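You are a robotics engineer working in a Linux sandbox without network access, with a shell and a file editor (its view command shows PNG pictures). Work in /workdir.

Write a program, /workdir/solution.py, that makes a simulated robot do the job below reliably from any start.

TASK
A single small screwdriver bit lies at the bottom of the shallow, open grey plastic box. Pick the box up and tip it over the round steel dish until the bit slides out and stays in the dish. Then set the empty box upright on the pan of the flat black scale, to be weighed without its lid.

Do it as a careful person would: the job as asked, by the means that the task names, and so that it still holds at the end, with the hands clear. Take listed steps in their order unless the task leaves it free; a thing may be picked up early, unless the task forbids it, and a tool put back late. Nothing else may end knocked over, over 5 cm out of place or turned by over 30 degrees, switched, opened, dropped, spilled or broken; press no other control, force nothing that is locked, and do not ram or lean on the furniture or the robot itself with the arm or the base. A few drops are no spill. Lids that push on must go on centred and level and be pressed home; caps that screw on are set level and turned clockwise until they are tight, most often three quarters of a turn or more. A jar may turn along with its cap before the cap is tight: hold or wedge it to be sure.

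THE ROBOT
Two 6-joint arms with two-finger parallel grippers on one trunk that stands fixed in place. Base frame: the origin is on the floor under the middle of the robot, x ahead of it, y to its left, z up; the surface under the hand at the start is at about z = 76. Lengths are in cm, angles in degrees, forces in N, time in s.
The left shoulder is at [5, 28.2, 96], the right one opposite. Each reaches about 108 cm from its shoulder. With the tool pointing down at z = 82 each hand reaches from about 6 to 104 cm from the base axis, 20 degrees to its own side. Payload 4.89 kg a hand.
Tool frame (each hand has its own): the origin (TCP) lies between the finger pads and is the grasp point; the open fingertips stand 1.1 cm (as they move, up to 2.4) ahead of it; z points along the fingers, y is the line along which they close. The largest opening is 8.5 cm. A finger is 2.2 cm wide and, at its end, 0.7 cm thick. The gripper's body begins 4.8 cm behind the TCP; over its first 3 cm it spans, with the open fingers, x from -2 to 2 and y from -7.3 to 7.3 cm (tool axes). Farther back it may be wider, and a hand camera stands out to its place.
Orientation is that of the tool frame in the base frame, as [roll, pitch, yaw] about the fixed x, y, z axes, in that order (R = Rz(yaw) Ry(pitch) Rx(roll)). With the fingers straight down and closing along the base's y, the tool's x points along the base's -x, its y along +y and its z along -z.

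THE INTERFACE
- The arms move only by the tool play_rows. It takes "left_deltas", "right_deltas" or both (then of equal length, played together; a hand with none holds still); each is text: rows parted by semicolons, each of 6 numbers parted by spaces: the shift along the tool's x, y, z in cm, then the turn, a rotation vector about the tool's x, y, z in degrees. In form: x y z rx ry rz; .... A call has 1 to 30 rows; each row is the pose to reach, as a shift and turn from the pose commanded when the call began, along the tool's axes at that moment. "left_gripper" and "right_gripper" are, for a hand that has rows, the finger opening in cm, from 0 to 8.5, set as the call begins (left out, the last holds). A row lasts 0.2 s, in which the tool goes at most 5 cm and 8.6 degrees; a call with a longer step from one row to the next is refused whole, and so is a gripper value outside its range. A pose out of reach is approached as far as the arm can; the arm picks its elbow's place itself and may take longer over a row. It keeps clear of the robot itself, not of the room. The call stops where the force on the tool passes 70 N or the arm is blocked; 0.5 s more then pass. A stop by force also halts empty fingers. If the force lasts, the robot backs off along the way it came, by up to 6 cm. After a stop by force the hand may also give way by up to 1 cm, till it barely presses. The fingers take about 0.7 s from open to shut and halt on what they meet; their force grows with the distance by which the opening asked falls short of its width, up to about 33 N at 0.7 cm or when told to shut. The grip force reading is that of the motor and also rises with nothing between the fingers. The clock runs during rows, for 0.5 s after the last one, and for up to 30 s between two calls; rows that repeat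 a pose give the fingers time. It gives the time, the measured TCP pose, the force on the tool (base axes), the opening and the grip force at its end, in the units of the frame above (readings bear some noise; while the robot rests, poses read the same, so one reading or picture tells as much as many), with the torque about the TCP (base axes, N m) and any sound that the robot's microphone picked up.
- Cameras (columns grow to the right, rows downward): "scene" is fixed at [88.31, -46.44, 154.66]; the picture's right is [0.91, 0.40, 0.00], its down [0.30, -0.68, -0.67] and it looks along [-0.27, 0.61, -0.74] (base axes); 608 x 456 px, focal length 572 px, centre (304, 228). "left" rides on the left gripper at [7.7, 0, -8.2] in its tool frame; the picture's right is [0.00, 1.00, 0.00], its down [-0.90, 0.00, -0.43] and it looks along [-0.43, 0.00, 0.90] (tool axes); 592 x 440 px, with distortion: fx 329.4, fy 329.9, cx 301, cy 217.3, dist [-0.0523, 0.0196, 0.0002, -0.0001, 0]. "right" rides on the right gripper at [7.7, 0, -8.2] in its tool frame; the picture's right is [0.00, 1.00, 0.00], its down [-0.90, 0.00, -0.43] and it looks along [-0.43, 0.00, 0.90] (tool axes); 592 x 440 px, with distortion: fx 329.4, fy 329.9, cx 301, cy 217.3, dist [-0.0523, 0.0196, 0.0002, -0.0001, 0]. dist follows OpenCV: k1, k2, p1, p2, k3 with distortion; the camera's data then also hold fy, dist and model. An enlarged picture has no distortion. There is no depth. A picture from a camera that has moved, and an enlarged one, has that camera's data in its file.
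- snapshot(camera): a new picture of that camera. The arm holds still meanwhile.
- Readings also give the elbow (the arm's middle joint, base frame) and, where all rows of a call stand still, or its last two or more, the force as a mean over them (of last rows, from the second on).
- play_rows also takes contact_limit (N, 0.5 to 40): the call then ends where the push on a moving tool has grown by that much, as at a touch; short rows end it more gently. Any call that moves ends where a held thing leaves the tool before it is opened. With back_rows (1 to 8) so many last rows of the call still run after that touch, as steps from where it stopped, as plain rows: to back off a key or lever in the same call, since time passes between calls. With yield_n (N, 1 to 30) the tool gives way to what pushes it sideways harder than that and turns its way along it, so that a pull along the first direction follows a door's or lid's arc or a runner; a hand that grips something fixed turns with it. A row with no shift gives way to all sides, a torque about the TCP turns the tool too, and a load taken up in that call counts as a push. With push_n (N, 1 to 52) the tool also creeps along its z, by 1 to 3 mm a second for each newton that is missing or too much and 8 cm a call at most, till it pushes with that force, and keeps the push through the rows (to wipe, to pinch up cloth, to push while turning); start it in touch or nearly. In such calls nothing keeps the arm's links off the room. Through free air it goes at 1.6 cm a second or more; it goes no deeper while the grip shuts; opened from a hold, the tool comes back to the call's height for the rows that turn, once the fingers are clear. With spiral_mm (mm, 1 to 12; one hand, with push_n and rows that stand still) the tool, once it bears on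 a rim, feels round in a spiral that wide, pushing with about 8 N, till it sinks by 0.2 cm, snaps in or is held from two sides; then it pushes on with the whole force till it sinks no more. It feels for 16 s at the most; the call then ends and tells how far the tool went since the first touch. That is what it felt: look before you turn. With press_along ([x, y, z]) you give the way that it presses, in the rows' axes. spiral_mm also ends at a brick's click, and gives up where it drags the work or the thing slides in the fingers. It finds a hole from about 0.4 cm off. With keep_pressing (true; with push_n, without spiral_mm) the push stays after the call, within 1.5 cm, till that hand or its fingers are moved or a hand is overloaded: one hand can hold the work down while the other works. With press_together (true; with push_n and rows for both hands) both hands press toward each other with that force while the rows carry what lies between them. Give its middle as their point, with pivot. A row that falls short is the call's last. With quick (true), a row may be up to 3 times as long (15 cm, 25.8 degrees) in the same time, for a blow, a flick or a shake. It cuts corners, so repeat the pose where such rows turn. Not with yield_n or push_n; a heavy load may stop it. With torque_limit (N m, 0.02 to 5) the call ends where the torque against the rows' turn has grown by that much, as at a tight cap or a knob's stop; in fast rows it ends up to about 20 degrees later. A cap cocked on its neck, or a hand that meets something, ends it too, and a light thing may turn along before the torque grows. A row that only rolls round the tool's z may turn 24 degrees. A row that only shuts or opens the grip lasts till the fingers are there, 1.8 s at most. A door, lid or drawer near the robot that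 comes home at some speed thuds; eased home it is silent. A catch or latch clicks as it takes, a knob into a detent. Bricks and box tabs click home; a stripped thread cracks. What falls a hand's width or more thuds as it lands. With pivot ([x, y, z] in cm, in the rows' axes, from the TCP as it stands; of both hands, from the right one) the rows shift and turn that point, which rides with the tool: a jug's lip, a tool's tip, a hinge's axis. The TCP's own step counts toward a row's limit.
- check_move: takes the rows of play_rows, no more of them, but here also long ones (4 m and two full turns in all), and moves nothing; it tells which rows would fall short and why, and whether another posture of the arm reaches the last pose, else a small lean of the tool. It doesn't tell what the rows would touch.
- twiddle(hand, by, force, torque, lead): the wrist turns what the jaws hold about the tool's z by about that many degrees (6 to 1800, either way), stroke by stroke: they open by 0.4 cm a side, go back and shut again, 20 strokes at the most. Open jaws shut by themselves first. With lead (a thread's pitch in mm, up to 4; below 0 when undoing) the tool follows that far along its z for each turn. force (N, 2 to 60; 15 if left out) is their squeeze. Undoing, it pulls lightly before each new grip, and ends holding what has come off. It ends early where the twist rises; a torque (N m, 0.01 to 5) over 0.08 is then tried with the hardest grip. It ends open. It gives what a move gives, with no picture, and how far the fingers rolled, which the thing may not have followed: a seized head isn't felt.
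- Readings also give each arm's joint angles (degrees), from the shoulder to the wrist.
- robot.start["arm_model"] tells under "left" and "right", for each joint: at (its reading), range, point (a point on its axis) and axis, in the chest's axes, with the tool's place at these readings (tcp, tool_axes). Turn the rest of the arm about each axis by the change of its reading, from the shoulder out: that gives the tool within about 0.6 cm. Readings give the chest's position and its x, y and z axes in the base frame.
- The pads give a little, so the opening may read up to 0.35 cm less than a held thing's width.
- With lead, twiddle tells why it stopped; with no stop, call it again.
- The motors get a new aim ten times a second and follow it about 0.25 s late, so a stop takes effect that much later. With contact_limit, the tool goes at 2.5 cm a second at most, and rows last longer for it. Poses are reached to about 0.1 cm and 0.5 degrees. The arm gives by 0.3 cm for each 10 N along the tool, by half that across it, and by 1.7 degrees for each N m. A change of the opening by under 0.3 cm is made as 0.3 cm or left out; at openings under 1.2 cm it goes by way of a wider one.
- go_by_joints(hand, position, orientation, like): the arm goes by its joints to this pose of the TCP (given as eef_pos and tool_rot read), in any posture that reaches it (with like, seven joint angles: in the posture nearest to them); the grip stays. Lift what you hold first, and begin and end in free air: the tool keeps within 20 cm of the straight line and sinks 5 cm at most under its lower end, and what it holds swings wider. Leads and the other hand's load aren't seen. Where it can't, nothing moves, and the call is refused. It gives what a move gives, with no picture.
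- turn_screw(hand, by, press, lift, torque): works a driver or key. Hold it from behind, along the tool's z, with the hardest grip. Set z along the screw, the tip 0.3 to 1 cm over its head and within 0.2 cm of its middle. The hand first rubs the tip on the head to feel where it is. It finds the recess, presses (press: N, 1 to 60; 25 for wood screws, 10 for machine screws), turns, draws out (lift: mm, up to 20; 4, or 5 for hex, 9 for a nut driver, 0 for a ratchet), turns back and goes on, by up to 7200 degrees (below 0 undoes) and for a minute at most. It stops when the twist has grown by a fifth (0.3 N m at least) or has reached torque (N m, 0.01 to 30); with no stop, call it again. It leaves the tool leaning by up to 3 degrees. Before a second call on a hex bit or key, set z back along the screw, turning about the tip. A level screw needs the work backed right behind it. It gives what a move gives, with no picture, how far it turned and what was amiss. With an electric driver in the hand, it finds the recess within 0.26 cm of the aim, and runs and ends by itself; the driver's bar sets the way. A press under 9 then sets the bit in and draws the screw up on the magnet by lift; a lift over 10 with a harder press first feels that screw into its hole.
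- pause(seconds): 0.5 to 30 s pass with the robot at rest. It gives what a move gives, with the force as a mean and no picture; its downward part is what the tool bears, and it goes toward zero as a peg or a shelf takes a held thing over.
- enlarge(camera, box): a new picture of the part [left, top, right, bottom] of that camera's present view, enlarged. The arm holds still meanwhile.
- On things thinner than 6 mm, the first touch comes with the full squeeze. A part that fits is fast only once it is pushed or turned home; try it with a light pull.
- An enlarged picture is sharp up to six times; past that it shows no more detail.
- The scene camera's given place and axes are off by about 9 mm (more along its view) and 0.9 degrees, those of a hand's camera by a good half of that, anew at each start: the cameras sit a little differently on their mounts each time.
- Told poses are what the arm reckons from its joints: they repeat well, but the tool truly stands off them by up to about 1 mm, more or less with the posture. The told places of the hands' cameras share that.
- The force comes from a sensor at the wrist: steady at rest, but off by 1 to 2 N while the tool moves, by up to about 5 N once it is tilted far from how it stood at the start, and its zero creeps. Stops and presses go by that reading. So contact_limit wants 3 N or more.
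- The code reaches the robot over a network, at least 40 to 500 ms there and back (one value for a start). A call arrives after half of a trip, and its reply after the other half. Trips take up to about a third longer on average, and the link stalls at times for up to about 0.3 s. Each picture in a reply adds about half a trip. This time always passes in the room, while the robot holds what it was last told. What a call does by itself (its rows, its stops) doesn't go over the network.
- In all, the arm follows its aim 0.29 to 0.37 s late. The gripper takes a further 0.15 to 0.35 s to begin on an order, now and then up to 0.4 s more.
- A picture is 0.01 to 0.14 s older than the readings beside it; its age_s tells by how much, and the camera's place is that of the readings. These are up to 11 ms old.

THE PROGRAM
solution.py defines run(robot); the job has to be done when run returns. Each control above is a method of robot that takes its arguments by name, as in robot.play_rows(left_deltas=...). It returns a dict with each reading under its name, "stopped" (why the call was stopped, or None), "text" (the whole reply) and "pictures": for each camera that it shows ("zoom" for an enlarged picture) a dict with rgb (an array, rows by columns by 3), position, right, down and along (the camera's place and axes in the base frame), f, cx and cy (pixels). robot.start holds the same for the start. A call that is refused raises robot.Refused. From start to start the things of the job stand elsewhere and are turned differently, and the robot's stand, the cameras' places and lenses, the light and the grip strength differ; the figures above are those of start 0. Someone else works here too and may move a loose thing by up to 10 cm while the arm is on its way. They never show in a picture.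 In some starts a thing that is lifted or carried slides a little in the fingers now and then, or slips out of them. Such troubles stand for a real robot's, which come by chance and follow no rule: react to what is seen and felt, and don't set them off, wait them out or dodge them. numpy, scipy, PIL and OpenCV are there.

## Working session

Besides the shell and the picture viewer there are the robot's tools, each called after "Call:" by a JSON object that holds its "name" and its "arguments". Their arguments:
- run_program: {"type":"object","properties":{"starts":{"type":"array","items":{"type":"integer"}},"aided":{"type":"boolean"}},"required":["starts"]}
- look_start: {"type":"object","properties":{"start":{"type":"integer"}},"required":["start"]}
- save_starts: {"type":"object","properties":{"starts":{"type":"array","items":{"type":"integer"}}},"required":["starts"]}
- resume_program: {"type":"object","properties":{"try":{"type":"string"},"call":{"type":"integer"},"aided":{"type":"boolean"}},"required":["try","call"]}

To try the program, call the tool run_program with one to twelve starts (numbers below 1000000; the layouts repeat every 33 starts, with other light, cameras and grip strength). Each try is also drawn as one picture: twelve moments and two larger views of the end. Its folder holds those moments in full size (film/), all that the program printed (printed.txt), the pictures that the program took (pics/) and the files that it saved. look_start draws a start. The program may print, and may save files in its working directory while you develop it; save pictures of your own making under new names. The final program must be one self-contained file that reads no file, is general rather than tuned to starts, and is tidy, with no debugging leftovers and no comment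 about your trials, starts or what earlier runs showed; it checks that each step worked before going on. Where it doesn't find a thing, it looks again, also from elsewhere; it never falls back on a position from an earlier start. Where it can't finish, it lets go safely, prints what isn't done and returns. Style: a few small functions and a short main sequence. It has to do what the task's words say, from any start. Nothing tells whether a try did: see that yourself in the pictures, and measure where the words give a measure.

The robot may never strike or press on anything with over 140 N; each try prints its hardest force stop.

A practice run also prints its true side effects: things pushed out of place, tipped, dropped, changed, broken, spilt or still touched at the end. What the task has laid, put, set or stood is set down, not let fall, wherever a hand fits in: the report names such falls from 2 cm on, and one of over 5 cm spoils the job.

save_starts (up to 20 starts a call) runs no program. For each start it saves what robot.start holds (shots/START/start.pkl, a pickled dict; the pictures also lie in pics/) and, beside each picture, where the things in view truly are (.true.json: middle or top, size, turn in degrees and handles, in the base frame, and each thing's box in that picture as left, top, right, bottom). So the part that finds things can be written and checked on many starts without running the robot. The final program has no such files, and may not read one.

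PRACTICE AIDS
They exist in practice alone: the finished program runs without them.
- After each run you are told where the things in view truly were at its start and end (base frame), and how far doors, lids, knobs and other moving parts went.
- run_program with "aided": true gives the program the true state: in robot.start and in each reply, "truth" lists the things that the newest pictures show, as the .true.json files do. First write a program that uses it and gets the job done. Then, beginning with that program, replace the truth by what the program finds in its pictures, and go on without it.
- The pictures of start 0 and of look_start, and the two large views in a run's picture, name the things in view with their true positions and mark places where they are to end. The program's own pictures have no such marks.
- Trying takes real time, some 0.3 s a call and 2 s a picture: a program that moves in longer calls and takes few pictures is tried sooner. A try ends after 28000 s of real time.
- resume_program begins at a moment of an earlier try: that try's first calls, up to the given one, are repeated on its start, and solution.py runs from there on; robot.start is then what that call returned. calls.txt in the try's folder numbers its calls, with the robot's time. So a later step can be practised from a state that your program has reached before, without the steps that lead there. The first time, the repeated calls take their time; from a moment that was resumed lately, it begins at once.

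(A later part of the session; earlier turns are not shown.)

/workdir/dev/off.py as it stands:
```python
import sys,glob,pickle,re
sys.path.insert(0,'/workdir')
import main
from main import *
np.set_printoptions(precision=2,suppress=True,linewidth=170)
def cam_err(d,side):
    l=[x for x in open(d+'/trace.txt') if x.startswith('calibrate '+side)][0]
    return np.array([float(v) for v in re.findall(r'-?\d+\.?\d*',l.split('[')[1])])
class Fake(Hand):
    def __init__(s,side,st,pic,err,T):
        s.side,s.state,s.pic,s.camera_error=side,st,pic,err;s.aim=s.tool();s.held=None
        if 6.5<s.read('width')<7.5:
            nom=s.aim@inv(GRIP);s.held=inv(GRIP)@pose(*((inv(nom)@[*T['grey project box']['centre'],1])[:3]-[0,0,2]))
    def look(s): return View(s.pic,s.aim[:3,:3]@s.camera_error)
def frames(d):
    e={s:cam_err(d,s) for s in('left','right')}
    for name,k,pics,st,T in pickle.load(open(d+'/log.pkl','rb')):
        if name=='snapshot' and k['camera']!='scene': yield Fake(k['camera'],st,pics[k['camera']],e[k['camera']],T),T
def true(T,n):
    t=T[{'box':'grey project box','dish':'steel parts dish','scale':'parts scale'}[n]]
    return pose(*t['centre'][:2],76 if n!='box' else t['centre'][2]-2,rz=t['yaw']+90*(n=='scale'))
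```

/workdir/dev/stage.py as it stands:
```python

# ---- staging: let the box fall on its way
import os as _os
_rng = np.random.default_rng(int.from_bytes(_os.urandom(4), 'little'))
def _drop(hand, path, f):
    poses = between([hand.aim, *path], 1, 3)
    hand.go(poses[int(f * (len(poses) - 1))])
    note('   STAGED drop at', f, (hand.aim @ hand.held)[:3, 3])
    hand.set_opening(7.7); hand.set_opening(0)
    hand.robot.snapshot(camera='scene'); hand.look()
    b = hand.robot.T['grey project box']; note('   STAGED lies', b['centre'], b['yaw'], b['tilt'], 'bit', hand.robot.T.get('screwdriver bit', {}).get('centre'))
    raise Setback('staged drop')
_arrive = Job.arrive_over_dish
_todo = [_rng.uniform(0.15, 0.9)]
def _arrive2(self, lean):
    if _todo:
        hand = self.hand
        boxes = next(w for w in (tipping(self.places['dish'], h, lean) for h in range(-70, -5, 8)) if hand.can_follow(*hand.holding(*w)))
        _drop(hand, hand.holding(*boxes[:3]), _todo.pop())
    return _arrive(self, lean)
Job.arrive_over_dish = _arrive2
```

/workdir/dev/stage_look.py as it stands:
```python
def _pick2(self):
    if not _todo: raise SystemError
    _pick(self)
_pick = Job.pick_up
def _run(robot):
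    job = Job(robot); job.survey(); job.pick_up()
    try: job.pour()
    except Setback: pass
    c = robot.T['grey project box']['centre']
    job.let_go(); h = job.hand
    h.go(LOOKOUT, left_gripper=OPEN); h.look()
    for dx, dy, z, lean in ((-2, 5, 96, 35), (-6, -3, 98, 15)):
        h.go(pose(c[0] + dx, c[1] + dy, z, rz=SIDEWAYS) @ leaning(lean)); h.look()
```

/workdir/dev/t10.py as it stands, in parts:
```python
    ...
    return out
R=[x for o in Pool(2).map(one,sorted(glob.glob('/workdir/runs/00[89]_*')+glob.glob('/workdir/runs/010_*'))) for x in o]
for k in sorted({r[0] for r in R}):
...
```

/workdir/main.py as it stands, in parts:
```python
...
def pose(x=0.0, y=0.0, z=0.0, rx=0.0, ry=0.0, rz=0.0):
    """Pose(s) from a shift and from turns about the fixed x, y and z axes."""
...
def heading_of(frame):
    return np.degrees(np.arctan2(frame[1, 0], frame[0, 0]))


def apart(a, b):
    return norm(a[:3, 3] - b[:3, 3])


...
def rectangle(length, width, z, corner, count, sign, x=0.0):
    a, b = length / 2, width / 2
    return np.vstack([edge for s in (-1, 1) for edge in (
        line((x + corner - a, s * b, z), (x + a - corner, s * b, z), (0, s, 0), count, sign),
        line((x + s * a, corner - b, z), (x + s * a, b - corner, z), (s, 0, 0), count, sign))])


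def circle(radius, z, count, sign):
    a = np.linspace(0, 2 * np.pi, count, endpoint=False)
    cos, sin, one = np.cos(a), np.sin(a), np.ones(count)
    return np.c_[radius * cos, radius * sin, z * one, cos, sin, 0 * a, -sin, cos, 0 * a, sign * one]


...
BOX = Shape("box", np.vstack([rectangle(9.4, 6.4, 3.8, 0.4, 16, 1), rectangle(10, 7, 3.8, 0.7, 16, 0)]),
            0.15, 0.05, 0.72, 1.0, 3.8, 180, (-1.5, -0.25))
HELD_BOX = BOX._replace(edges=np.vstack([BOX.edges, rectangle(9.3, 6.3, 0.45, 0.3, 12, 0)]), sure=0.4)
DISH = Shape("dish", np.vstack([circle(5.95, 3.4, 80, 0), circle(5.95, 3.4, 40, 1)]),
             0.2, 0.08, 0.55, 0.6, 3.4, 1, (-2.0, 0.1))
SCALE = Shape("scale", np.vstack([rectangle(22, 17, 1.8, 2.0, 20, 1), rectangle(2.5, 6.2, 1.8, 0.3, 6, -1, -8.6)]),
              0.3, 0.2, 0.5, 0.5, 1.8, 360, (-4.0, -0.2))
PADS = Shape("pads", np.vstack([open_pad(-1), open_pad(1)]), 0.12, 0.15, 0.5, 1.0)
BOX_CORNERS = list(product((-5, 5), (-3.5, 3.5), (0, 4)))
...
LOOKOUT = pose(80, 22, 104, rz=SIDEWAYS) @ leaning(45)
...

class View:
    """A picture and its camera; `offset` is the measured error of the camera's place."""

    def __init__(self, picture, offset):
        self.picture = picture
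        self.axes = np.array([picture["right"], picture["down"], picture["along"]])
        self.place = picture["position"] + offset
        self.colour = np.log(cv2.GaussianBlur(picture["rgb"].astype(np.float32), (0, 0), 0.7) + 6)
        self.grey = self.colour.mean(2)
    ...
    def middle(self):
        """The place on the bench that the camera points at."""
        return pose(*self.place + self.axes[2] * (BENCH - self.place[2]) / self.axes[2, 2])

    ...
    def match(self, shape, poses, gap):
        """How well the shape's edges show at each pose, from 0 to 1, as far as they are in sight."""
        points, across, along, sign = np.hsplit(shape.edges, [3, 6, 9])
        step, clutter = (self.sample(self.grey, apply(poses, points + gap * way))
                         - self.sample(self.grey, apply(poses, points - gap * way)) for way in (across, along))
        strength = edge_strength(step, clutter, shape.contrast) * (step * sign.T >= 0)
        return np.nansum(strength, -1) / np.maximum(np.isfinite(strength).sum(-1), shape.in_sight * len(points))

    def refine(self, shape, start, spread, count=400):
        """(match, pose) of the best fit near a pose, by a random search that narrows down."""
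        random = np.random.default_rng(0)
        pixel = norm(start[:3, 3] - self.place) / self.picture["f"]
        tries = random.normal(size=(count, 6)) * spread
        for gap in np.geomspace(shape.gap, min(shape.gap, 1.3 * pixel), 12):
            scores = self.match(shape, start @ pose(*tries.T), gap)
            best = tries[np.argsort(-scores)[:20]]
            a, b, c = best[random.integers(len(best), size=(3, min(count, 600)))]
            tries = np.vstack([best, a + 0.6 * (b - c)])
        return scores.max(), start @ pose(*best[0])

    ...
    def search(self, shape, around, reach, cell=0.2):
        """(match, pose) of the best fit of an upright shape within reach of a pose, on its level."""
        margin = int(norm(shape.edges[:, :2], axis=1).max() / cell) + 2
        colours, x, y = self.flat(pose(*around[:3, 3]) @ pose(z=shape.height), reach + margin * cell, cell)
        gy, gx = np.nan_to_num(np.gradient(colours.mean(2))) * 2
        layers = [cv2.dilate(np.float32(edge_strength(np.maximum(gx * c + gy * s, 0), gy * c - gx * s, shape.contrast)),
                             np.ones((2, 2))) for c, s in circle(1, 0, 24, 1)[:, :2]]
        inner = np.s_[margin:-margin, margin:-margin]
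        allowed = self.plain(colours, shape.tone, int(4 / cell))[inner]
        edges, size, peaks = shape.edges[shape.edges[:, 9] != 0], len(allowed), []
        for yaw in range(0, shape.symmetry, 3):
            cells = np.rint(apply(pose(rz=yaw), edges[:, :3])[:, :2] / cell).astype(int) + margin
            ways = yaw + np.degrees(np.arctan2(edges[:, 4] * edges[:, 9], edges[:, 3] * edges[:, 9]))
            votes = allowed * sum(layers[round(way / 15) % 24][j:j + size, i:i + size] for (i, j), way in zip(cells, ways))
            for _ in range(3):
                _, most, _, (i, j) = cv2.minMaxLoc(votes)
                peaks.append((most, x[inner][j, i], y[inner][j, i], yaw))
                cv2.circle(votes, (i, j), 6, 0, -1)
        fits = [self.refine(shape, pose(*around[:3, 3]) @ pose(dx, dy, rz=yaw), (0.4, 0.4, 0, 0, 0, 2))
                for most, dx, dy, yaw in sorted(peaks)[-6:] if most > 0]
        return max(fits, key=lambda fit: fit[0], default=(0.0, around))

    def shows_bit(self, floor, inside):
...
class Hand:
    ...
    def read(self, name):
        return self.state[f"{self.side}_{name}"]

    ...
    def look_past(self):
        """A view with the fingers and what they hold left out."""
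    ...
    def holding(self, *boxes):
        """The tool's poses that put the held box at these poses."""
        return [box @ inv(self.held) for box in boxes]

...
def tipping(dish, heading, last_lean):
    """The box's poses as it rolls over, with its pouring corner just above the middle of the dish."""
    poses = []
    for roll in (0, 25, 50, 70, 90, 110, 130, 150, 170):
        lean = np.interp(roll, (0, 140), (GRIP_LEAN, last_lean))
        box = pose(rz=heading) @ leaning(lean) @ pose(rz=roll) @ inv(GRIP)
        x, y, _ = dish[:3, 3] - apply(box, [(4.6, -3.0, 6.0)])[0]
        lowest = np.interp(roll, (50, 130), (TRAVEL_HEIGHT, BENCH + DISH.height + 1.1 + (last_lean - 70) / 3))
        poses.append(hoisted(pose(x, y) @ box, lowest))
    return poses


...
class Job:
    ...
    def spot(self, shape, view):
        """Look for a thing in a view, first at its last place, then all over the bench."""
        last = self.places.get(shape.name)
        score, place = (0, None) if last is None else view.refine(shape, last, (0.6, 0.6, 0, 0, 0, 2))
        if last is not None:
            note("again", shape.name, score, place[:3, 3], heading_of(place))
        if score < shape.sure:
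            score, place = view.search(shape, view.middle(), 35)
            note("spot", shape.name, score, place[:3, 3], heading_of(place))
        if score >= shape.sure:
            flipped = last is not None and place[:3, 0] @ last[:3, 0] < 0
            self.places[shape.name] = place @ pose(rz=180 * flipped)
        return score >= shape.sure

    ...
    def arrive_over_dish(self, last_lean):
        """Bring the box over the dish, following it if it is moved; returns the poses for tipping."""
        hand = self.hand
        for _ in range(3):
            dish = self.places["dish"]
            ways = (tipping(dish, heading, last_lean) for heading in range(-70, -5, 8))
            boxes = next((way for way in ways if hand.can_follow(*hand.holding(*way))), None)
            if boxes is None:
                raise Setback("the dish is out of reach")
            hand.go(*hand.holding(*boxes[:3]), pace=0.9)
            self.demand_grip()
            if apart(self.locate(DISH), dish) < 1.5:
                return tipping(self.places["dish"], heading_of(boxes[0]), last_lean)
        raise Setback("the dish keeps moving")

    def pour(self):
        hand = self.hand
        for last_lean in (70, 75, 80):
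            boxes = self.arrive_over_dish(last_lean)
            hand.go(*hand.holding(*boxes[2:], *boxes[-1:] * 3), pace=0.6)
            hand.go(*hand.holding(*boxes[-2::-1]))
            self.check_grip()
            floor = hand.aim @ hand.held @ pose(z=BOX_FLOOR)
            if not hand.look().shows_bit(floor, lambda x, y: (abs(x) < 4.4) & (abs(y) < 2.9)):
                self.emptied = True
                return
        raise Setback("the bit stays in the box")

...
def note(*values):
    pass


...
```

```bash
cd /workdir/dev && cat > t11.py <<'E'
from off import *
from multiprocessing import Pool
def refine(self, shape, start, spread, fin, count=400):
    random = np.random.default_rng(0)
    pixel = norm(start[:3, 3] - self.place) / self.picture["f"]
    tries = random.normal(size=(count, 6)) * spread
    for gap in np.geomspace(shape.gap, min(shape.gap, max(fin,1.3 * pixel)), 12):
        scores = self.match(shape, start @ pose(*tries.T), gap)
        best = tries[np.argsort(-scores)[:20]]
        a, b, c = best[random.integers(len(best), size=(3, min(count, 600)))]
        tries = np.vstack([best, a + 0.6 * (b - c)])
    return scores.max(), start @ pose(*best[0])
def sc(z,gap,con=.2,n=6): return SCALE._replace(edges=np.vstack([rectangle(22,17,z,2,20,1),rectangle(2.5,6.2,1.8,.3,n,-1,-8.6)]),gap=gap,contrast=con)
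def di(e,gap): return DISH._replace(edges=np.vstack(e),gap=gap)
V={'scale':{'base':(SCALE,0),'fix.3':(SCALE,1),'z1.3 .5':(sc(1.3,.5),1),'z1.5 .4':(sc(1.5,.4),1),'z1 .6':(sc(1,.6),1),'z1.3 .5 c.3':(sc(1.3,.5,.3),1)},
'dish':{'base':(DISH,0),'fix':(DISH,1),'fix.3':(DISH._replace(gap=.3),1),'plain':(di([circle(5.95,3.4,100,1)],.25),1),'floor':(di([circle(5.95,3.4,80,0),circle(5.95,3.4,40,1),circle(4.8,1.1,30,0)],.2),1)}}
def one(d):
    out=[];seen=set()
    for h,T in frames(d):
        key=(h.side,*h.aim[:3,3].round(0),T['grey project box']['centre'][1]>2 if 'grey project box' in T else 0)
        if key in seen or 'parts scale' not in T: continue
        seen.add(key);v=h.look_past();tilt=T['grey project box']['tilt']
        kind='lookout' if apart(h.aim,LOOKOUT)<1 else 'eye' if h.side=='right' and abs(h.aim[0,3]-68)<1 else None
        if h.side=='left':
            if h.held is not None and 10<tilt<35: kind='tilt'
            if tilt<5 and norm(np.subtract(T['grey project box']['centre'],T['parts scale']['centre'])[:2])<4: kind='overpan' if h.held is not None else 'end'
        if not kind: continue
        for n in {'overpan':('scale',),'tilt':('dish',)}.get(kind,V):
            t=true(T,n)
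            for m,(sh,fin) in V[n].items():
                s,p=refine(v,sh,t,(.6,.6,0,0,0,2),fin)
                F=[refine(v,sh,pose(5*np.cos(a),5*np.sin(a))@t,(.6,.6,0,0,0,2),fin,100) for a in np.arange(4)*np.pi/2+.4]
                out.append((n+' '+kind+' | '+m,s,apart(p,t),max([0]+[a for a,b in F if apart(b,t)>2.5])))
    return out
R=[x for o in Pool(2).map(one,sorted(glob.glob('/workdir/runs/00[89]_*')+glob.glob('/workdir/runs/010_*'))) for x in o]
for k in sorted({r[0] for r in R}):
    A=np.array([r[1:] for r in R if r[0]==k]);print('%-28s'%k,len(A),'true',np.sort(A[:,0])[[0,1,len(A)//2]],'err',np.sort(A[:,1])[[len(A)//2,-1]],'false',np.sort(A[:,2])[[len(A)//2,-1]])
E
OMP_NUM_THREADS=1 OPENBLAS_NUM_THREADS=1 python3 t11.py
```

```text
dish end | base              13 true [0.62 0.64 0.68] err [0.39 0.62] false [0.4  0.44]
dish end | fix               13 true [0.62 0.64 0.68] err [0.43 0.7 ] false [0.29 0.49]
dish end | fix.3             13 true [0.62 0.64 0.67] err [0.44 0.89] false [0.54 0.57]
dish end | floor             13 true [0.62 0.64 0.69] err [0.44 0.61] false [0.28 0.46]
dish end | plain             13 true [0.5  0.51 0.57] err [0.47 2.18] false [0.24 0.51]
dish eye | base              34 true [0.78 0.78 0.83] err [0.38 1.06] false [0.44 0.53]
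dish eye | fix               34 true [0.78 0.78 0.83] err [0.38 1.06] false [0.44 0.53]
dish eye | fix.3             34 true [0.79 0.8  0.84] err [0.38 1.08] false [0.53 0.59]
dish eye | floor             34 true [0.71 0.72 0.75] err [0.4  1.05] false [0.43 0.5 ]
dish eye | plain             34 true [0.72 0.73 0.76] err [0.39 1.  ] false [0.44 0.55]
dish lookout | base          13 true [0.56 0.64 0.69] err [0.48 1.04] false [0.37 0.51]
dish lookout | fix           13 true [0.56 0.64 0.69] err [0.48 1.04] false [0.38 0.52]
dish lookout | fix.3         13 true [0.6  0.66 0.69] err [0.57 0.85] false [0.41 0.58]
dish lookout | floor         13 true [0.57 0.64 0.69] err [0.54 1.21] false [0.29 0.49]
dish lookout | plain         13 true [0.49 0.5  0.57] err [0.68 2.55] false [0.28 0.54]
dish tilt | base             12 true [0.67 0.69 0.76] err [0.28 0.38] false [0.34 0.39]
dish tilt | fix              12 true [0.73 0.76 0.8 ] err [0.35 0.45] false [0.42 0.47]
dish tilt | fix.3            12 true [0.73 0.74 0.8 ] err [0.39 0.53] false [0.44 0.48]
dish tilt | floor            12 true [0.74 0.75 0.8 ] err [0.4  0.44] false [0.38 0.43]
dish tilt | plain            12 true [0.73 0.75 0.79] err [0.4  0.52] false [0.36 0.38]
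scale end | base             13 true [0.65 0.68 0.71] err [0.19 0.48] false [0.48 0.59]
scale end | fix.3            13 true [0.78 0.78 0.82] err [0.23 0.61] false [0.52 0.63]
scale end | z1 .6            13 true [0.72 0.72 0.74] err [0.32 0.62] false [0.5  0.63]
scale end | z1.3 .5          13 true [0.72 0.74 0.78] err [0.27 0.66] false [0.53 0.65]
scale end | z1.3 .5 c.3      13 true [0.69 0.7  0.72] err [0.21 0.65] false [0.44 0.61]
scale end | z1.5 .4          13 true [0.74 0.75 0.81] err [0.27 0.57] false [0.5  0.62]
scale eye | base             34 true [0.35 0.39 0.87] err [0.6  1.35] false [0.36 0.49]
scale eye | fix.3            34 true [0.36 0.41 0.89] err [0.62 1.4 ] false [0.39 0.53]
scale eye | z1 .6            34 true [0.4  0.46 0.91] err [0.42 1.  ] false [0.48 0.56]
scale eye | z1.3 .5          34 true [0.39 0.45 0.92] err [0.44 1.02] false [0.46 0.65]
scale eye | z1.3 .5 c.3      34 true [0.36 0.41 0.88] err [0.43 0.83] false [0.41 0.55]
scale eye | z1.5 .4          34 true [0.38 0.43 0.92] err [0.52 1.14] false [0.45 0.54]
scale lookout | base         13 true [0.53 0.64 0.69] err [0.27 0.63] false [0.48 0.54]
scale lookout | fix.3        13 true [0.62 0.65 0.79] err [0.3  0.73] false [0.47 0.57]
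scale lookout | z1 .6        13 true [0.58 0.59 0.73] err [0.36 0.86] false [0.44 0.59]
scale lookout | z1.3 .5      13 true [0.61 0.62 0.75] err [0.38 0.94] false [0.48 0.6 ]
scale lookout | z1.3 .5 c.3  13 true [0.53 0.57 0.71] err [0.28 0.64] false [0.43 0.56]
scale lookout | z1.5 .4      13 true [0.62 0.62 0.77] err [0.28 0.84] false [0.48 0.59]
scale overpan | base         13 true [0.33 0.41 0.53] err [0.29 0.47] false [0.22 0.51]
scale overpan | fix.3        13 true [0.58 0.61 0.68] err [0.38 0.56] false [0.31 0.59]
scale overpan | z1 .6        13 true [0.47 0.52 0.57] err [0.72 0.86] false [0.45 0.62]
scale overpan | z1.3 .5      13 true [0.46 0.53 0.61] err [0.67 0.87] false [0.45 0.6 ]
scale overpan | z1.3 .5 c.3  13 true [0.42 0.52 0.57] err [0.68 0.88] false [0.28 0.56]
scale overpan | z1.5 .4      13 true [0.47 0.57 0.62] err [0.59 0.85] false [0.48 0.6 ]
```

```bash
cd /workdir && python3 - <<'E'
s=open('main.py').read()
def rep(a,b):
    global s
    assert s.count(a)==1,(s.count(a),a)
    s=s.replace(a,b)
rep("np.geomspace(shape.gap, min(shape.gap, 1.3 * pixel), 12)","np.geomspace(shape.gap[1], np.clip(1.3 * pixel, *shape.gap), 12)")
rep("0.15, 0.05, 0.72, 1.0, 3.8,","(0.0, 0.15), 0.05, 0.72, 1.0, 3.8,")
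rep("0.2, 0.08, 0.55, 0.6, 3.4,","(0.2, 0.2), 0.08, 0.54, 0.6, 3.4,")
rep("0.3, 0.2, 0.5, 0.5, 1.8,","(0.3, 0.3), 0.2, 0.52, 0.5, 1.8,")
rep("0.12, 0.15, 0.5, 1.0)","(0.0, 0.12), 0.15, 0.5, 1.0)")
rep('''        score, place = (0, None) if last is None else view.refine(shape, last, (0.6, 0.6, 0, 0, 0, 2))
        if last is not None:
            note("again", shape.name, score, place[:3, 3], heading_of(place))
        if score < shape.sure:
            score, place = view.search(shape, view.middle(), 35)
            note("spot", shape.name, score, place[:3, 3], heading_of(place))
''','''        fits = [view.search(shape, view.middle(), 35)]
        if last is not None:
            fits.append(view.refine(shape, last, (0.6, 0.6, 0, 0, 0, 2)))
        score, place = best_of(fits)
        note("spot", shape.name, [round(float(f[0]), 2) for f in fits], place[:3, 3], heading_of(place))
''')
rep("        return max(fits, key=lambda fit: fit[0], default=(0.0, around))\n","        return best_of(fits + [(0.0, around)])\n")
rep('''class View:''','''def best_of(fits):
    return max(fits, key=lambda fit: fit[0])


class View:''')
rep("for roll in (0, 25, 50, 70,","for roll in (0, 30, 50, 70,")
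rep("hand.holding(*boxes[:3]), pace=0.9","hand.holding(*boxes[:2]), pace=0.9")
rep("hand.holding(*boxes[2:], *boxes[-1:] * 3), pace=0.6","hand.holding(*boxes[2:], *boxes[-1:] * 3), pace=0.65")
open('main.py','w').write(s)
E
cat main.py dev/wrap.py dev/stage.py dev/stage_look.py > solution.py
```

```text
(no output)
```

Call:
{"name": "run_program", "arguments": {"starts": [21], "aided": true}}

```text
start 21: the program crashed; ended at 36 s after 24 calls; force stops 0; side effects: marker was pushed out of place; project box was dropped, not set down; picture: runs/011_start21/film.png
truly, at the start (base frame, cm): grey project box middle [78.0, -14.0, 78.0], turned -90.0 degrees; steel parts dish middle [95.0, -10.0, 77.7], turned -90.0 degrees; parts scale pan top [84.8, 4.5, 77.8], turned -90.0 degrees; screen cleaner bottle trigger middle [49.0, -12.9, 94.0], turned to -0.0 degrees (shut 0.0, open 20.0); screen cleaner bottle middle [49.0, -16.0, 87.2], turned -90.0 degrees; lid middle [50.0, -3.0, 88.7], turned -90.0 degrees; fan rotor middle [77.0, -28.0, 77.4], turned to -0.0 degrees (shut 0.0, open 360.0); computer fan middle [77.2, -28.0, 77.3], turned -100.0 degrees; alcohol bottle middle [50.0, -3.0, 82.6], turned -90.0 degrees; usb stick middle [75.0, -39.0, 76.4], turned -60.0 degrees; project box lid middle [55.0, -50.0, 76.5], turned -90.0 degrees; rinsing glass middle [53.0, 7.0, 80.6], turned -90.0 degrees; screwdriver bit middle [78.0, -14.0, 76.7], turned -90.0 degrees; parts scale tare button middle [74.4, -1.0, 77.9], slid to -0.0 (shut 0.0, open 0.2); flux brush middle [86.0, -21.3, 76.8], turned 0.0 degrees; repair board middle [89.0, -28.0, 76.9], turned -82.0 degrees
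truly, at the end (base frame, cm): grey project box middle [102.1, -1.9, 78.0], turned -25.0 degrees; steel parts dish middle [95.1, -10.0, 77.7], turned -88.0 degrees; parts scale pan top [84.8, 4.5, 77.8], turned -90.0 degrees; screen cleaner bottle trigger middle [49.0, -12.9, 94.0], turned to -0.0 degrees (shut 0.0, open 20.0); top left parts cabinet drawer middle [116.3, 6.5, 100.8], slid to 0.0 (shut 0.0, open 12.5); second left parts cabinet drawer middle [116.3, 6.5, 93.5], slid to 0.0 (shut 0.0, open 12.5); marker pen middle [103.3, 5.6, 76.8], turned -46.0 degrees; screwdriver bit middle [101.3, 0.9, 76.7], turned 66.0 degrees; parts scale middle [83.0, 4.5, 76.9], turned -90.0 degrees; top second parts cabinet drawer middle [116.3, -3.2, 100.8], slid to 0.0 (shut 0.0, open 12.5); third left parts cabinet drawer middle [116.3, 6.5, 86.2], slid to 0.0 (shut 0.0, open 12.5); second second parts cabinet drawer middle [116.3, -3.2, 93.5], slid to 0.0 (shut 0.0, open 12.5); screen cleaner bottle middle [49.0, -16.0, 87.2], turned -90.0 degrees; third second parts cabinet drawer middle [116.3, -3.2, 86.2], slid to 0.0 (shut 0.0, open 12.5); bottom left parts cabinet drawer middle [116.3, 6.5, 78.9], slid to 0.0 (shut 0.0, open 12.5); parts scale tare button middle [74.4, -1.0, 77.9], slid to -0.0 (shut 0.0, open 0.2)
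truly, parts that move: screen cleaner bottle trigger turns from 0 (shut) to 20 (open) degrees: -0 at the start, -0 to -0 on the way, -0 at the end; fan rotor turns from 0 (shut) to 360 (open) degrees: -0 at the start, -0 to -0 on the way, -0 at the end; parts scale tare button slides from 0 (shut) to 2 (open) mm: -0 at the start, -0 to -0 on the way, -0 at the end; top left parts cabinet drawer slides from 0 (shut) to 125 (open) mm: 0 at the start, 0 to 0 on the way, 0 at the end; third second parts cabinet drawer slides from 0 (shut) to 125 (open) mm: 0 at the start, 0 to 0 on the way, 0 at the end; bottom second parts cabinet drawer slides from 0 (shut) to 125 (open) mm: 0 at the start, 0 to 0 on the way, -0 at the end; second second parts cabinet drawer slides from 0 (shut) to 125 (open) mm: 0 at the start, 0 to 0 on the way, 0 at the end; third left parts cabinet drawer slides from 0 (shut) to 125 (open) mm: 0 at the start, 0 to 0 on the way, 0 at the end
Traceback (most recent call last):
  File "solution.py", line 588, in run
    try: _run(spy)
         ~~~~^^^^^
  File "solution.py", line 624, in _run
    h.go(pose(c[0] + dx, c[1] + dy, z, rz=SIDEWAYS) @ leaning(lean)); h.look()
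    ~~~~^^^^^^^^^^^^^^^^^^^^^^^^^^^^^^^^^^^^^^^^^^^^^^^^^^^^^^^^^^^^
  File "solution.py", line 295, in go
    raise Setback(f"a move was cut short: {self.state['stopped']}")
<run_path>.Setback: a move was cut short: None
```

```bash
cd /workdir && cat main.py dev/wrap.py > solution.py && cp main.py dev/main_v2.py
```

```text
(no output)
```

Call:
{"name": "run_program", "arguments": {"starts": [22,23,24,25,26,27,28,29,30,31,32,33], "aided": true}}

```text
start 22: the program ran to its end; ended at 55 s after 34 calls; force stops 0; side effects: none; picture: runs/012_start22/film.png
truly, at the start (base frame, cm): grey project box middle [73.0, -14.0, 78.0], turned -90.0 degrees; steel parts dish middle [90.0, -10.0, 77.7], turned -90.0 degrees; parts scale pan top [79.8, 4.5, 77.8], turned -90.0 degrees; screen cleaner bottle trigger middle [44.0, -12.9, 94.0], turned to -0.0 degrees (shut 0.0, open 20.0); lid middle [45.0, -3.0, 88.7], turned -90.0 degrees; screen cleaner bottle middle [44.0, -16.0, 87.2], turned -90.0 degrees; rinsing glass middle [48.0, 7.0, 80.6], turned -90.0 degrees; alcohol bottle middle [45.0, -3.0, 82.6], turned -90.0 degrees; parts scale tare button middle [69.4, -1.0, 77.9], slid to -0.0 (shut 0.0, open 0.2); parts scale middle [78.0, 4.5, 76.9], turned -90.0 degrees; project box lid middle [50.0, -50.0, 76.5], turned -90.0 degrees; fan rotor middle [72.0, -28.0, 77.4], turned to -0.0 degrees (shut 0.0, open 360.0); computer fan middle [72.2, -28.0, 77.3], turned -100.0 degrees; usb stick middle [70.0, -39.0, 76.4], turned -60.0 degrees; screwdriver bit middle [73.0, -14.0, 76.7], turned -90.0 degrees
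truly, at the end (base frame, cm): grey project box middle [79.8, 5.2, 79.8], turned -90.0 degrees; steel parts dish middle [90.0, -10.0, 77.7], turned -90.0 degrees; parts scale pan top [79.8, 4.5, 77.8], turned -90.0 degrees; parts scale middle [78.0, 4.5, 76.9], turned -90.0 degrees; screen cleaner bottle trigger middle [44.0, -12.9, 94.0], turned to -0.0 degrees (shut 0.0, open 20.0); parts scale tare button middle [69.4, -1.0, 77.9], slid to -0.0 (shut 0.0, open 0.2); marker pen middle [95.0, 4.0, 76.9], turned -80.0 degrees; screen cleaner bottle middle [44.0, -16.0, 87.2], turned -90.0 degrees; screwdriver bit middle [89.2, -7.7, 77.4], turned 15.0 degrees; top left parts cabinet drawer middle [111.3, 6.5, 100.8], slid to 0.0 (shut 0.0, open 12.5); second left parts cabinet drawer middle [111.3, 6.5, 93.5], slid to 0.0 (shut 0.0, open 12.5); lid middle [45.0, -3.0, 88.7], turned -90.0 degrees; third left parts cabinet drawer middle [111.3, 6.5, 86.2], slid to 0.0 (shut 0.0, open 12.5); top second parts cabinet drawer middle [111.3, -3.2, 100.8], slid to 0.0 (shut 0.0, open 12.5); second second parts cabinet drawer middle [111.3, -3.2, 93.5], slid to 0.0 (shut 0.0, open 12.5); third second parts cabinet drawer middle [111.3, -3.2, 86.2], slid to 0.0 (shut 0.0, open 12.5)
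truly, parts that move: screen cleaner bottle trigger turns from 0 (shut) to 20 (open) degrees: -0 at the start, -0 to -0 on the way, -0 at the end; parts scale tare button slides from 0 (shut) to 2 (open) mm: -0 at the start, -0 to -0 on the way, -0 at the end; fan rotor turns from 0 (shut) to 360 (open) degrees: -0 at the start, -0 to -0 on the way, -0 at the end; top left parts cabinet drawer slides from 0 (shut) to 125 (open) mm: 0 at the start, 0 to 0 on the way, 0 at the end; second left parts cabinet drawer slides from 0 (shut) to 125 (open) mm: 0 at the start, 0 to 0 on the way, 0 at the end; third left parts cabinet drawer slides from 0 (shut) to 125 (open) mm: 0 at the start, 0 to 0 on the way, 0 at the end; top white drawer unit drawer slides from 0 (shut) to 475 (open) mm: 0 at the start, 0 to 0 on the way, 0 at the end; top second parts cabinet drawer slides from 0 (shut) to 125 (open) mm: 0 at the start, 0 to 0 on the way, 0 at the end

start 23: the program ran to its end; ended at 84 s after 51 calls; force stops 0; side effects: none; picture: runs/012_start23/film.png
truly, at the start (base frame, cm): grey project box middle [83.0, -9.0, 78.0], turned -90.0 degrees; steel parts dish middle [100.0, -5.0, 77.7], turned -90.0 degrees; parts scale pan top [89.8, 9.5, 77.8], turned -90.0 degrees; screen cleaner bottle middle [54.0, -11.0, 87.2], turned -90.0 degrees; lid middle [55.0, 2.0, 88.7], turned -90.0 degrees; rinsing glass middle [58.0, 12.0, 80.6], turned -90.0 degrees; project box lid middle [60.0, -45.0, 76.5], turned -90.0 degrees; usb stick middle [80.0, -34.0, 76.4], turned -60.0 degrees; alcohol bottle middle [55.0, 2.0, 82.6], turned -90.0 degrees; fan rotor middle [82.0, -23.0, 77.4], turned to -0.0 degrees (shut 0.0, open 360.0); computer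 fan middle [82.2, -23.0, 77.3], turned -100.0 degrees; screwdriver bit middle [83.0, -9.0, 76.7], turned -90.0 degrees
truly, at the end (base frame, cm): grey project box middle [89.8, 9.6, 79.8], turned -90.0 degrees; steel parts dish middle [100.0, -5.0, 77.7], turned -90.0 degrees; parts scale pan top [89.8, 9.5, 77.8], turned -90.0 degrees; parts scale middle [88.0, 9.5, 76.9], turned -90.0 degrees; parts scale tare button middle [79.4, 4.0, 77.9], slid to -0.0 (shut 0.0, open 0.2); marker pen middle [105.0, 9.0, 76.9], turned -80.0 degrees; screen cleaner bottle middle [54.0, -11.0, 87.2], turned -90.0 degrees; screwdriver bit middle [97.8, -4.6, 77.4], turned 79.0 degrees; top left parts cabinet drawer middle [121.3, 11.5, 100.8], slid to 0.0 (shut 0.0, open 12.5); second left parts cabinet drawer middle [121.3, 11.5, 93.5], slid to 0.0 (shut 0.0, open 12.5); third left parts cabinet drawer middle [121.3, 11.5, 86.2], slid to 0.0 (shut 0.0, open 12.5); top second parts cabinet drawer middle [121.3, 1.8, 100.8], slid to 0.0 (shut 0.0, open 12.5); second second parts cabinet drawer middle [121.3, 1.8, 93.5], slid to 0.0 (shut 0.0, open 12.5); project box lid middle [60.0, -45.0, 76.5], turned -90.0 degrees; third second parts cabinet drawer middle [121.3, 1.8, 86.2], slid to 0.0 (shut 0.0, open 12.5); lid middle [55.0, 2.0, 88.7], turned -90.0 degrees
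truly, parts that move: fan rotor turns from 0 (shut) to 360 (open) degrees: -0 at the start, -0 to -0 on the way, -0 at the end; parts scale tare button slides from 0 (shut) to 2 (open) mm: -0 at the start, -0 to -0 on the way, -0 at the end; top left parts cabinet drawer slides from 0 (shut) to 125 (open) mm: 0 at the start, 0 to 0 on the way, 0 at the end; screen cleaner bottle trigger turns from 0 (shut) to 20 (open) degrees: -0 at the start, -0 to -0 on the way, -0 at the end; third second parts cabinet drawer slides from 0 (shut) to 125 (open) mm: 0 at the start, 0 to 0 on the way, 0 at the end; bottom second parts cabinet drawer slides from 0 (shut) to 125 (open) mm: 0 at the start, 0 to 0 on the way, 0 at the end; second second parts cabinet drawer slides from 0 (shut) to 125 (open) mm: 0 at the start, 0 to 0 on the way, 0 at the end; third left parts cabinet drawer slides from 0 (shut) to 125 (open) mm: 0 at the start, 0 to 0 on the way, 0 at the end
Setback: the box slid in the fingers.

start 24: the program ran to its end; ended at 59 s after 34 calls; force stops 0; side effects: none; picture: runs/012_start24/film.png
truly, at the start (base frame, cm): grey project box middle [83.0, -4.0, 78.0], turned -90.0 degrees; steel parts dish middle [100.0, 0.0, 77.7], turned -90.0 degrees; parts scale pan top [89.8, 14.5, 77.8], turned -90.0 degrees; screen cleaner bottle trigger middle [54.0, -2.9, 94.0], turned to -0.0 degrees (shut 0.0, open 20.0); screen cleaner bottle middle [54.0, -6.0, 87.2], turned -90.0 degrees; lid middle [55.0, 7.0, 88.7], turned -90.0 degrees; rinsing glass middle [58.0, 17.0, 80.6], turned -90.0 degrees; alcohol bottle middle [55.0, 7.0, 82.6], turned -90.0 degrees; project box lid middle [60.0, -40.0, 76.5], turned -90.0 degrees
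truly, at the end (base frame, cm): grey project box middle [89.6, 14.9, 79.8], turned -90.0 degrees; steel parts dish middle [100.0, 0.0, 77.7], turned -90.0 degrees; parts scale pan top [89.8, 14.5, 77.8], turned -90.0 degrees; parts scale middle [88.0, 14.5, 76.9], turned -90.0 degrees; screen cleaner bottle trigger middle [54.0, -2.9, 94.0], turned to -0.0 degrees (shut 0.0, open 20.0); parts scale tare button middle [79.4, 9.0, 77.9], slid to -0.0 (shut 0.0, open 0.2); marker pen middle [105.0, 14.0, 76.9], turned -80.0 degrees; screwdriver bit middle [97.8, 0.7, 77.4], turned 76.0 degrees; screen cleaner bottle middle [54.0, -6.0, 87.2], turned -90.0 degrees; top left parts cabinet drawer middle [121.3, 16.5, 100.8], slid to 0.0 (shut 0.0, open 12.5); second left parts cabinet drawer middle [121.3, 16.5, 93.5], slid to 0.0 (shut 0.0, open 12.5); third left parts cabinet drawer middle [121.3, 16.5, 86.2], slid to 0.0 (shut 0.0, open 12.5); top second parts cabinet drawer middle [121.3, 6.8, 100.8], slid to 0.0 (shut 0.0, open 12.5); second second parts cabinet drawer middle [121.3, 6.8, 93.5], slid to 0.0 (shut 0.0, open 12.5); lid middle [55.0, 7.0, 88.7], turned -90.0 degrees; third second parts cabinet drawer middle [121.3, 6.8, 86.2], slid to 0.0 (shut 0.0, open 12.5)
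truly, parts that move: screen cleaner bottle trigger turns from 0 (shut) to 20 (open) degrees: -0 at the start, -0 to -0 on the way, -0 at the end; parts scale tare button slides from 0 (shut) to 2 (open) mm: -0 at the start, -0 to -0 on the way, -0 at the end; top left parts cabinet drawer slides from 0 (shut) to 125 (open) mm: 0 at the start, 0 to 0 on the way, 0 at the end; second left parts cabinet drawer slides from 0 (shut) to 125 (open) mm: 0 at the start, 0 to 0 on the way, 0 at the end; top second parts cabinet drawer slides from 0 (shut) to 125 (open) mm: 0 at the start, 0 to 0 on the way, 0 at the end; fan rotor turns from 0 (shut) to 360 (open) degrees: -0 at the start, -0 to -0 on the way, -0 at the end; third second parts cabinet drawer slides from 0 (shut) to 125 (open) mm: 0 at the start, 0 to 0 on the way, 0 at the end; bottom second parts cabinet drawer slides from 0 (shut) to 125 (open) mm: 0 at the start, 0 to 0 on the way, 0 at the end

start 25: the program ran to its end; ended at 64 s after 34 calls; force stops 0; side effects: none; picture: runs/012_start25/film.png
truly, at the start (base frame, cm): grey project box middle [73.0, -9.0, 78.0], turned -90.0 degrees; steel parts dish middle [90.0, -5.0, 77.7], turned -90.0 degrees; parts scale pan top [79.8, 9.5, 77.8], turned -90.0 degrees; screen cleaner bottle trigger middle [44.0, -7.9, 94.0], turned to -0.0 degrees (shut 0.0, open 20.0); lid middle [45.0, 2.0, 88.7], turned -90.0 degrees; rinsing glass middle [48.0, 12.0, 80.6], turned -90.0 degrees; alcohol bottle middle [45.0, 2.0, 82.6], turned -90.0 degrees; screen cleaner bottle middle [44.0, -11.0, 87.2], turned -90.0 degrees; parts scale tare button middle [69.4, 4.0, 77.9], slid to -0.0 (shut 0.0, open 0.2); parts scale middle [78.0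, 9.5, 76.9], turned -90.0 degrees; fan rotor middle [72.0, -23.0, 77.4], turned to -0.0 degrees (shut 0.0, open 360.0); computer fan middle [72.2, -23.0, 77.3], turned -100.0 degrees
truly, at the end (base frame, cm): grey project box middle [79.6, 10.0, 79.8], turned -90.0 degrees; steel parts dish middle [90.0, -5.0, 77.7], turned -90.0 degrees; parts scale pan top [79.8, 9.5, 77.8], turned -90.0 degrees; parts scale middle [78.0, 9.5, 76.9], turned -90.0 degrees; screen cleaner bottle trigger middle [44.0, -7.9, 94.0], turned to -0.0 degrees (shut 0.0, open 20.0); parts scale tare button middle [69.4, 4.0, 77.9], slid to -0.0 (shut 0.0, open 0.2); marker pen middle [95.0, 9.0, 76.9], turned -80.0 degrees; screwdriver bit middle [87.1, -4.7, 77.4], turned -134.0 degrees; top left parts cabinet drawer middle [111.3, 11.6, 100.8], slid to 0.0 (shut 0.0, open 12.5); second left parts cabinet drawer middle [111.3, 11.6, 93.5], slid to 0.0 (shut 0.0, open 12.5); screen cleaner bottle middle [44.0, -11.0, 87.2], turned -90.0 degrees; third left parts cabinet drawer middle [111.3, 11.6, 86.2], slid to 0.0 (shut 0.0, open 12.5); lid middle [45.0, 2.0, 88.7], turned -90.0 degrees; top second parts cabinet drawer middle [111.3, 1.9, 100.8], slid to 0.0 (shut 0.0, open 12.5); second second parts cabinet drawer middle [111.3, 1.9, 93.5], slid to 0.0 (shut 0.0, open 12.5); rinsing glass middle [48.0, 12.0, 80.6], turned -90.0 degrees
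truly, parts that move: screen cleaner bottle trigger turns from 0 (shut) to 20 (open) degrees: -0 at the start, -0 to -0 on the way, -0 at the end; parts scale tare button slides from 0 (shut) to 2 (open) mm: -0 at the start, -0 to -0 on the way, -0 at the end; fan rotor turns from 0 (shut) to 360 (open) degrees: -0 at the start, -0 to -0 on the way, -0 at the end; top left parts cabinet drawer slides from 0 (shut) to 125 (open) mm: 0 at the start, 0 to 0 on the way, 0 at the end; second left parts cabinet drawer slides from 0 (shut) to 125 (open) mm: 0 at the start, 0 to 0 on the way, 0 at the end; top second parts cabinet drawer slides from 0 (shut) to 125 (open) mm: 0 at the start, 0 to 0 on the way, 0 at the end; third left parts cabinet drawer slides from 0 (shut) to 125 (open) mm: 0 at the start, 0 to 0 on the way, 0 at the end; second second parts cabinet drawer slides from 0 (shut) to 125 (open) mm: 0 at the start, 0 to 0 on the way, 0 at the end

start 26: the program ran to its end; ended at 56 s after 34 calls; force stops 0; side effects: none; picture: runs/012_start26/film.png
truly, at the start (base frame, cm): grey project box middle [78.0, -9.0, 78.0], turned -90.0 degrees; steel parts dish middle [95.0, -5.0, 77.7], turned -90.0 degrees; parts scale pan top [84.8, 9.5, 77.8], turned -90.0 degrees; screen cleaner bottle trigger middle [49.0, -7.9, 94.0], turned to -0.0 degrees (shut 0.0, open 20.0); lid middle [50.0, 2.0, 88.7], turned -90.0 degrees; screen cleaner bottle middle [49.0, -11.0, 87.2], turned -90.0 degrees; rinsing glass middle [53.0, 12.0, 80.6], turned -90.0 degrees; alcohol bottle middle [50.0, 2.0, 82.6], turned -90.0 degrees; project box lid middle [55.0, -45.0, 76.5], turned -90.0 degrees; usb stick middle [75.0, -34.0, 76.4], turned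 -60.0 degrees; fan rotor middle [77.0, -23.0, 77.4], turned to -0.0 degrees (shut 0.0, open 360.0); computer fan middle [77.2, -23.0, 77.3], turned -100.0 degrees; parts scale tare button middle [74.4, 4.0, 77.9], slid to -0.0 (shut 0.0, open 0.2)
truly, at the end (base frame, cm): grey project box middle [84.7, 10.2, 79.8], turned -91.0 degrees; steel parts dish middle [95.0, -5.0, 77.7], turned -90.0 degrees; parts scale pan top [84.8, 9.5, 77.8], turned -90.0 degrees; parts scale middle [83.0, 9.5, 76.9], turned -90.0 degrees; parts scale tare button middle [74.4, 4.0, 77.9], slid to -0.0 (shut 0.0, open 0.2); screen cleaner bottle trigger middle [49.0, -7.9, 94.0], turned to -0.0 degrees (shut 0.0, open 20.0); marker pen middle [100.0, 9.0, 76.9], turned -80.0 degrees; screen cleaner bottle middle [49.0, -11.0, 87.2], turned -90.0 degrees; screwdriver bit middle [94.2, -4.1, 77.4], turned 28.0 degrees; third left parts cabinet drawer middle [116.3, 11.6, 86.2], slid to 0.0 (shut 0.0, open 12.5); project box lid middle [55.0, -45.0, 76.5], turned -90.0 degrees; third second parts cabinet drawer middle [116.3, 1.9, 86.2], slid to 0.0 (shut 0.0, open 12.5); rinsing glass middle [53.0, 12.0, 80.6], turned -90.0 degrees; bottom left parts cabinet drawer middle [116.3, 11.6, 78.9], slid to 0.0 (shut 0.0, open 12.5); lid middle [50.0, 2.0, 88.7], turned -90.0 degrees; usb stick middle [75.0, -34.0, 76.4], turned -60.0 degrees
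truly, parts that move: screen cleaner bottle trigger turns from 0 (shut) to 20 (open) degrees: -0 at the start, -0 to -0 on the way, -0 at the end; fan rotor turns from 0 (shut) to 360 (open) degrees: -0 at the start, -0 to -0 on the way, -0 at the end; parts scale tare button slides from 0 (shut) to 2 (open) mm: -0 at the start, -0 to -0 on the way, -0 at the end; bottom second parts cabinet drawer slides from 0 (shut) to 125 (open) mm: 0 at the start, 0 to 0 on the way, 0 at the end; third third parts cabinet drawer slides from 0 (shut) to 125 (open) mm: 0 at the start, 0 to 0 on the way, 0 at the end; bottom third parts cabinet drawer slides from 0 (shut) to 125 (open) mm: 0 at the start, 0 to 0 on the way, 0 at the end; second third parts cabinet drawer slides from 0 (shut) to 125 (open) mm: 0 at the start, 0 to 0 on the way, 0 at the end; top third parts cabinet drawer slides from 0 (shut) to 125 (open) mm: 0 at the start, 0 to 0 on the way, 0 at the end

start 27: the program ran to its end; ended at 60 s after 34 calls; force stops 0; side effects: none; picture: runs/012_start27/film.png
truly, at the start (base frame, cm): grey project box middle [83.0, -4.0, 78.0], turned -90.0 degrees; steel parts dish middle [100.0, 0.0, 77.7], turned -90.0 degrees; parts scale pan top [89.8, 14.5, 77.8], turned -90.0 degrees; lid middle [55.0, 7.0, 88.7], turned -90.0 degrees; screen cleaner bottle trigger middle [54.0, -2.9, 94.0], turned to -0.0 degrees (shut 0.0, open 20.0); rinsing glass middle [58.0, 17.0, 80.6], turned -90.0 degrees; alcohol bottle middle [55.0, 7.0, 82.6], turned -90.0 degrees; screen cleaner bottle middle [54.0, -6.0, 87.2], turned -90.0 degrees; parts scale tare button middle [79.4, 9.0, 77.9], slid to -0.0 (shut 0.0, open 0.2); project box lid middle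 [60.0, -40.0, 76.5], turned -90.0 degrees; parts scale middle [88.0, 14.5, 76.9], turned -90.0 degrees; usb stick middle [80.0, -29.0, 76.4], turned -60.0 degrees
truly, at the end (base frame, cm): grey project box middle [89.7, 14.3, 79.8], turned -90.0 degrees; steel parts dish middle [100.0, 0.0, 77.7], turned -90.0 degrees; parts scale pan top [89.8, 14.5, 77.8], turned -90.0 degrees; parts scale middle [88.0, 14.5, 76.9], turned -90.0 degrees; parts scale tare button middle [79.4, 9.0, 77.9], slid to -0.0 (shut 0.0, open 0.2); marker pen middle [105.0, 14.0, 76.9], turned -80.0 degrees; screen cleaner bottle trigger middle [54.0, -2.9, 94.0], turned to -0.0 degrees (shut 0.0, open 20.0); top left parts cabinet drawer middle [121.3, 16.5, 100.8], slid to 0.0 (shut 0.0, open 12.5); second left parts cabinet drawer middle [121.3, 16.5, 93.5], slid to 0.0 (shut 0.0, open 12.5); screwdriver bit middle [102.1, -1.8, 77.4], turned 48.0 degrees; third left parts cabinet drawer middle [121.3, 16.5, 86.2], slid to 0.0 (shut 0.0, open 12.5); screen cleaner bottle middle [54.0, -6.0, 87.2], turned -90.0 degrees; top second parts cabinet drawer middle [121.3, 6.8, 100.8], slid to 0.0 (shut 0.0, open 12.5); second second parts cabinet drawer middle [121.3, 6.8, 93.5], slid to 0.0 (shut 0.0, open 12.5); third second parts cabinet drawer middle [121.3, 6.8, 86.2], slid to 0.0 (shut 0.0, open 12.5); rinsing glass middle [58.0, 17.0, 80.6], turned -90.0 degrees
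truly, parts that move: screen cleaner bottle trigger turns from 0 (shut) to 20 (open) degrees: -0 at the start, -0 to -0 on the way, -0 at the end; parts scale tare button slides from 0 (shut) to 2 (open) mm: -0 at the start, -0 to -0 on the way, -0 at the end; top left parts cabinet drawer slides from 0 (shut) to 125 (open) mm: 0 at the start, 0 to 0 on the way, 0 at the end; second left parts cabinet drawer slides from 0 (shut) to 125 (open) mm: 0 at the start, 0 to 0 on the way, 0 at the end; top second parts cabinet drawer slides from 0 (shut) to 125 (open) mm: 0 at the start, 0 to 0 on the way, 0 at the end; fan rotor turns from 0 (shut) to 360 (open) degrees: -0 at the start, -0 to -0 on the way, -0 at the end; third second parts cabinet drawer slides from 0 (shut) to 125 (open) mm: 0 at the start, 0 to 0 on the way, 0 at the end; bottom second parts cabinet drawer slides from 0 (shut) to 125 (open) mm: 0 at the start, 0 to 0 on the way, 0 at the end

start 28: the program ran to its end; ended at 69 s after 34 calls; force stops 0; side effects: none; picture: runs/012_start28/film.png
truly, at the start (base frame, cm): grey project box middle [73.0, -9.0, 78.0], turned -90.0 degrees; steel parts dish middle [90.0, -5.0, 77.7], turned -90.0 degrees; parts scale pan top [79.8, 9.5, 77.8], turned -90.0 degrees; screen cleaner bottle trigger middle [44.0, -7.9, 94.0], turned to -0.0 degrees (shut 0.0, open 20.0); screen cleaner bottle middle [44.0, -11.0, 87.2], turned -90.0 degrees; lid middle [45.0, 2.0, 88.7], turned -90.0 degrees; rinsing glass middle [48.0, 12.0, 80.6], turned -90.0 degrees; alcohol bottle middle [45.0, 2.0, 82.6], turned -90.0 degrees; fan rotor middle [72.0, -23.0, 77.4], turned to -0.0 degrees (shut 0.0, open 360.0); computer fan middle [72.2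, -23.0, 77.3], turned -100.0 degrees; parts scale tare button middle [69.4, 4.0, 77.9], slid to -0.0 (shut 0.0, open 0.2); screwdriver bit middle [73.0, -9.0, 76.7], turned -90.0 degrees; usb stick middle [70.0, -34.0, 76.4], turned -60.0 degrees; project box lid middle [50.0, -45.0, 76.5], turned -90.0 degrees; parts scale middle [78.0, 9.5, 76.9], turned -90.0 degrees; flux brush middle [81.0, -16.3, 76.8], turned 0.0 degrees
truly, at the end (base frame, cm): grey project box middle [80.1, 9.7, 79.8], turned -89.0 degrees; steel parts dish middle [90.0, -5.0, 77.7], turned -90.0 degrees; parts scale pan top [79.8, 9.5, 77.8], turned -90.0 degrees; screen cleaner bottle trigger middle [44.0, -7.9, 94.0], turned to -0.0 degrees (shut 0.0, open 20.0); parts scale middle [78.0, 9.5, 76.9], turned -90.0 degrees; parts scale tare button middle [69.4, 4.0, 77.9], slid to -0.0 (shut 0.0, open 0.2); marker pen middle [95.0, 9.0, 76.9], turned -80.0 degrees; screen cleaner bottle middle [44.0, -11.0, 87.2], turned -90.0 degrees; screwdriver bit middle [87.7, -3.3, 77.4], turned 41.0 degrees; lid middle [45.0, 2.0, 88.7], turned -90.0 degrees; third left parts cabinet drawer middle [111.3, 11.5, 86.2], slid to 0.0 (shut 0.0, open 12.5); top second parts cabinet drawer middle [111.3, 1.8, 100.8], slid to 0.0 (shut 0.0, open 12.5); alcohol bottle middle [45.0, 2.0, 82.6], turned -90.0 degrees; third second parts cabinet drawer middle [111.3, 1.8, 86.2], slid to 0.0 (shut 0.0, open 12.5); bottom left parts cabinet drawer middle [111.3, 11.5, 78.9], slid to 0.0 (shut 0.0, open 12.5); rinsing glass middle [48.0, 12.0, 80.6], turned -90.0 degrees
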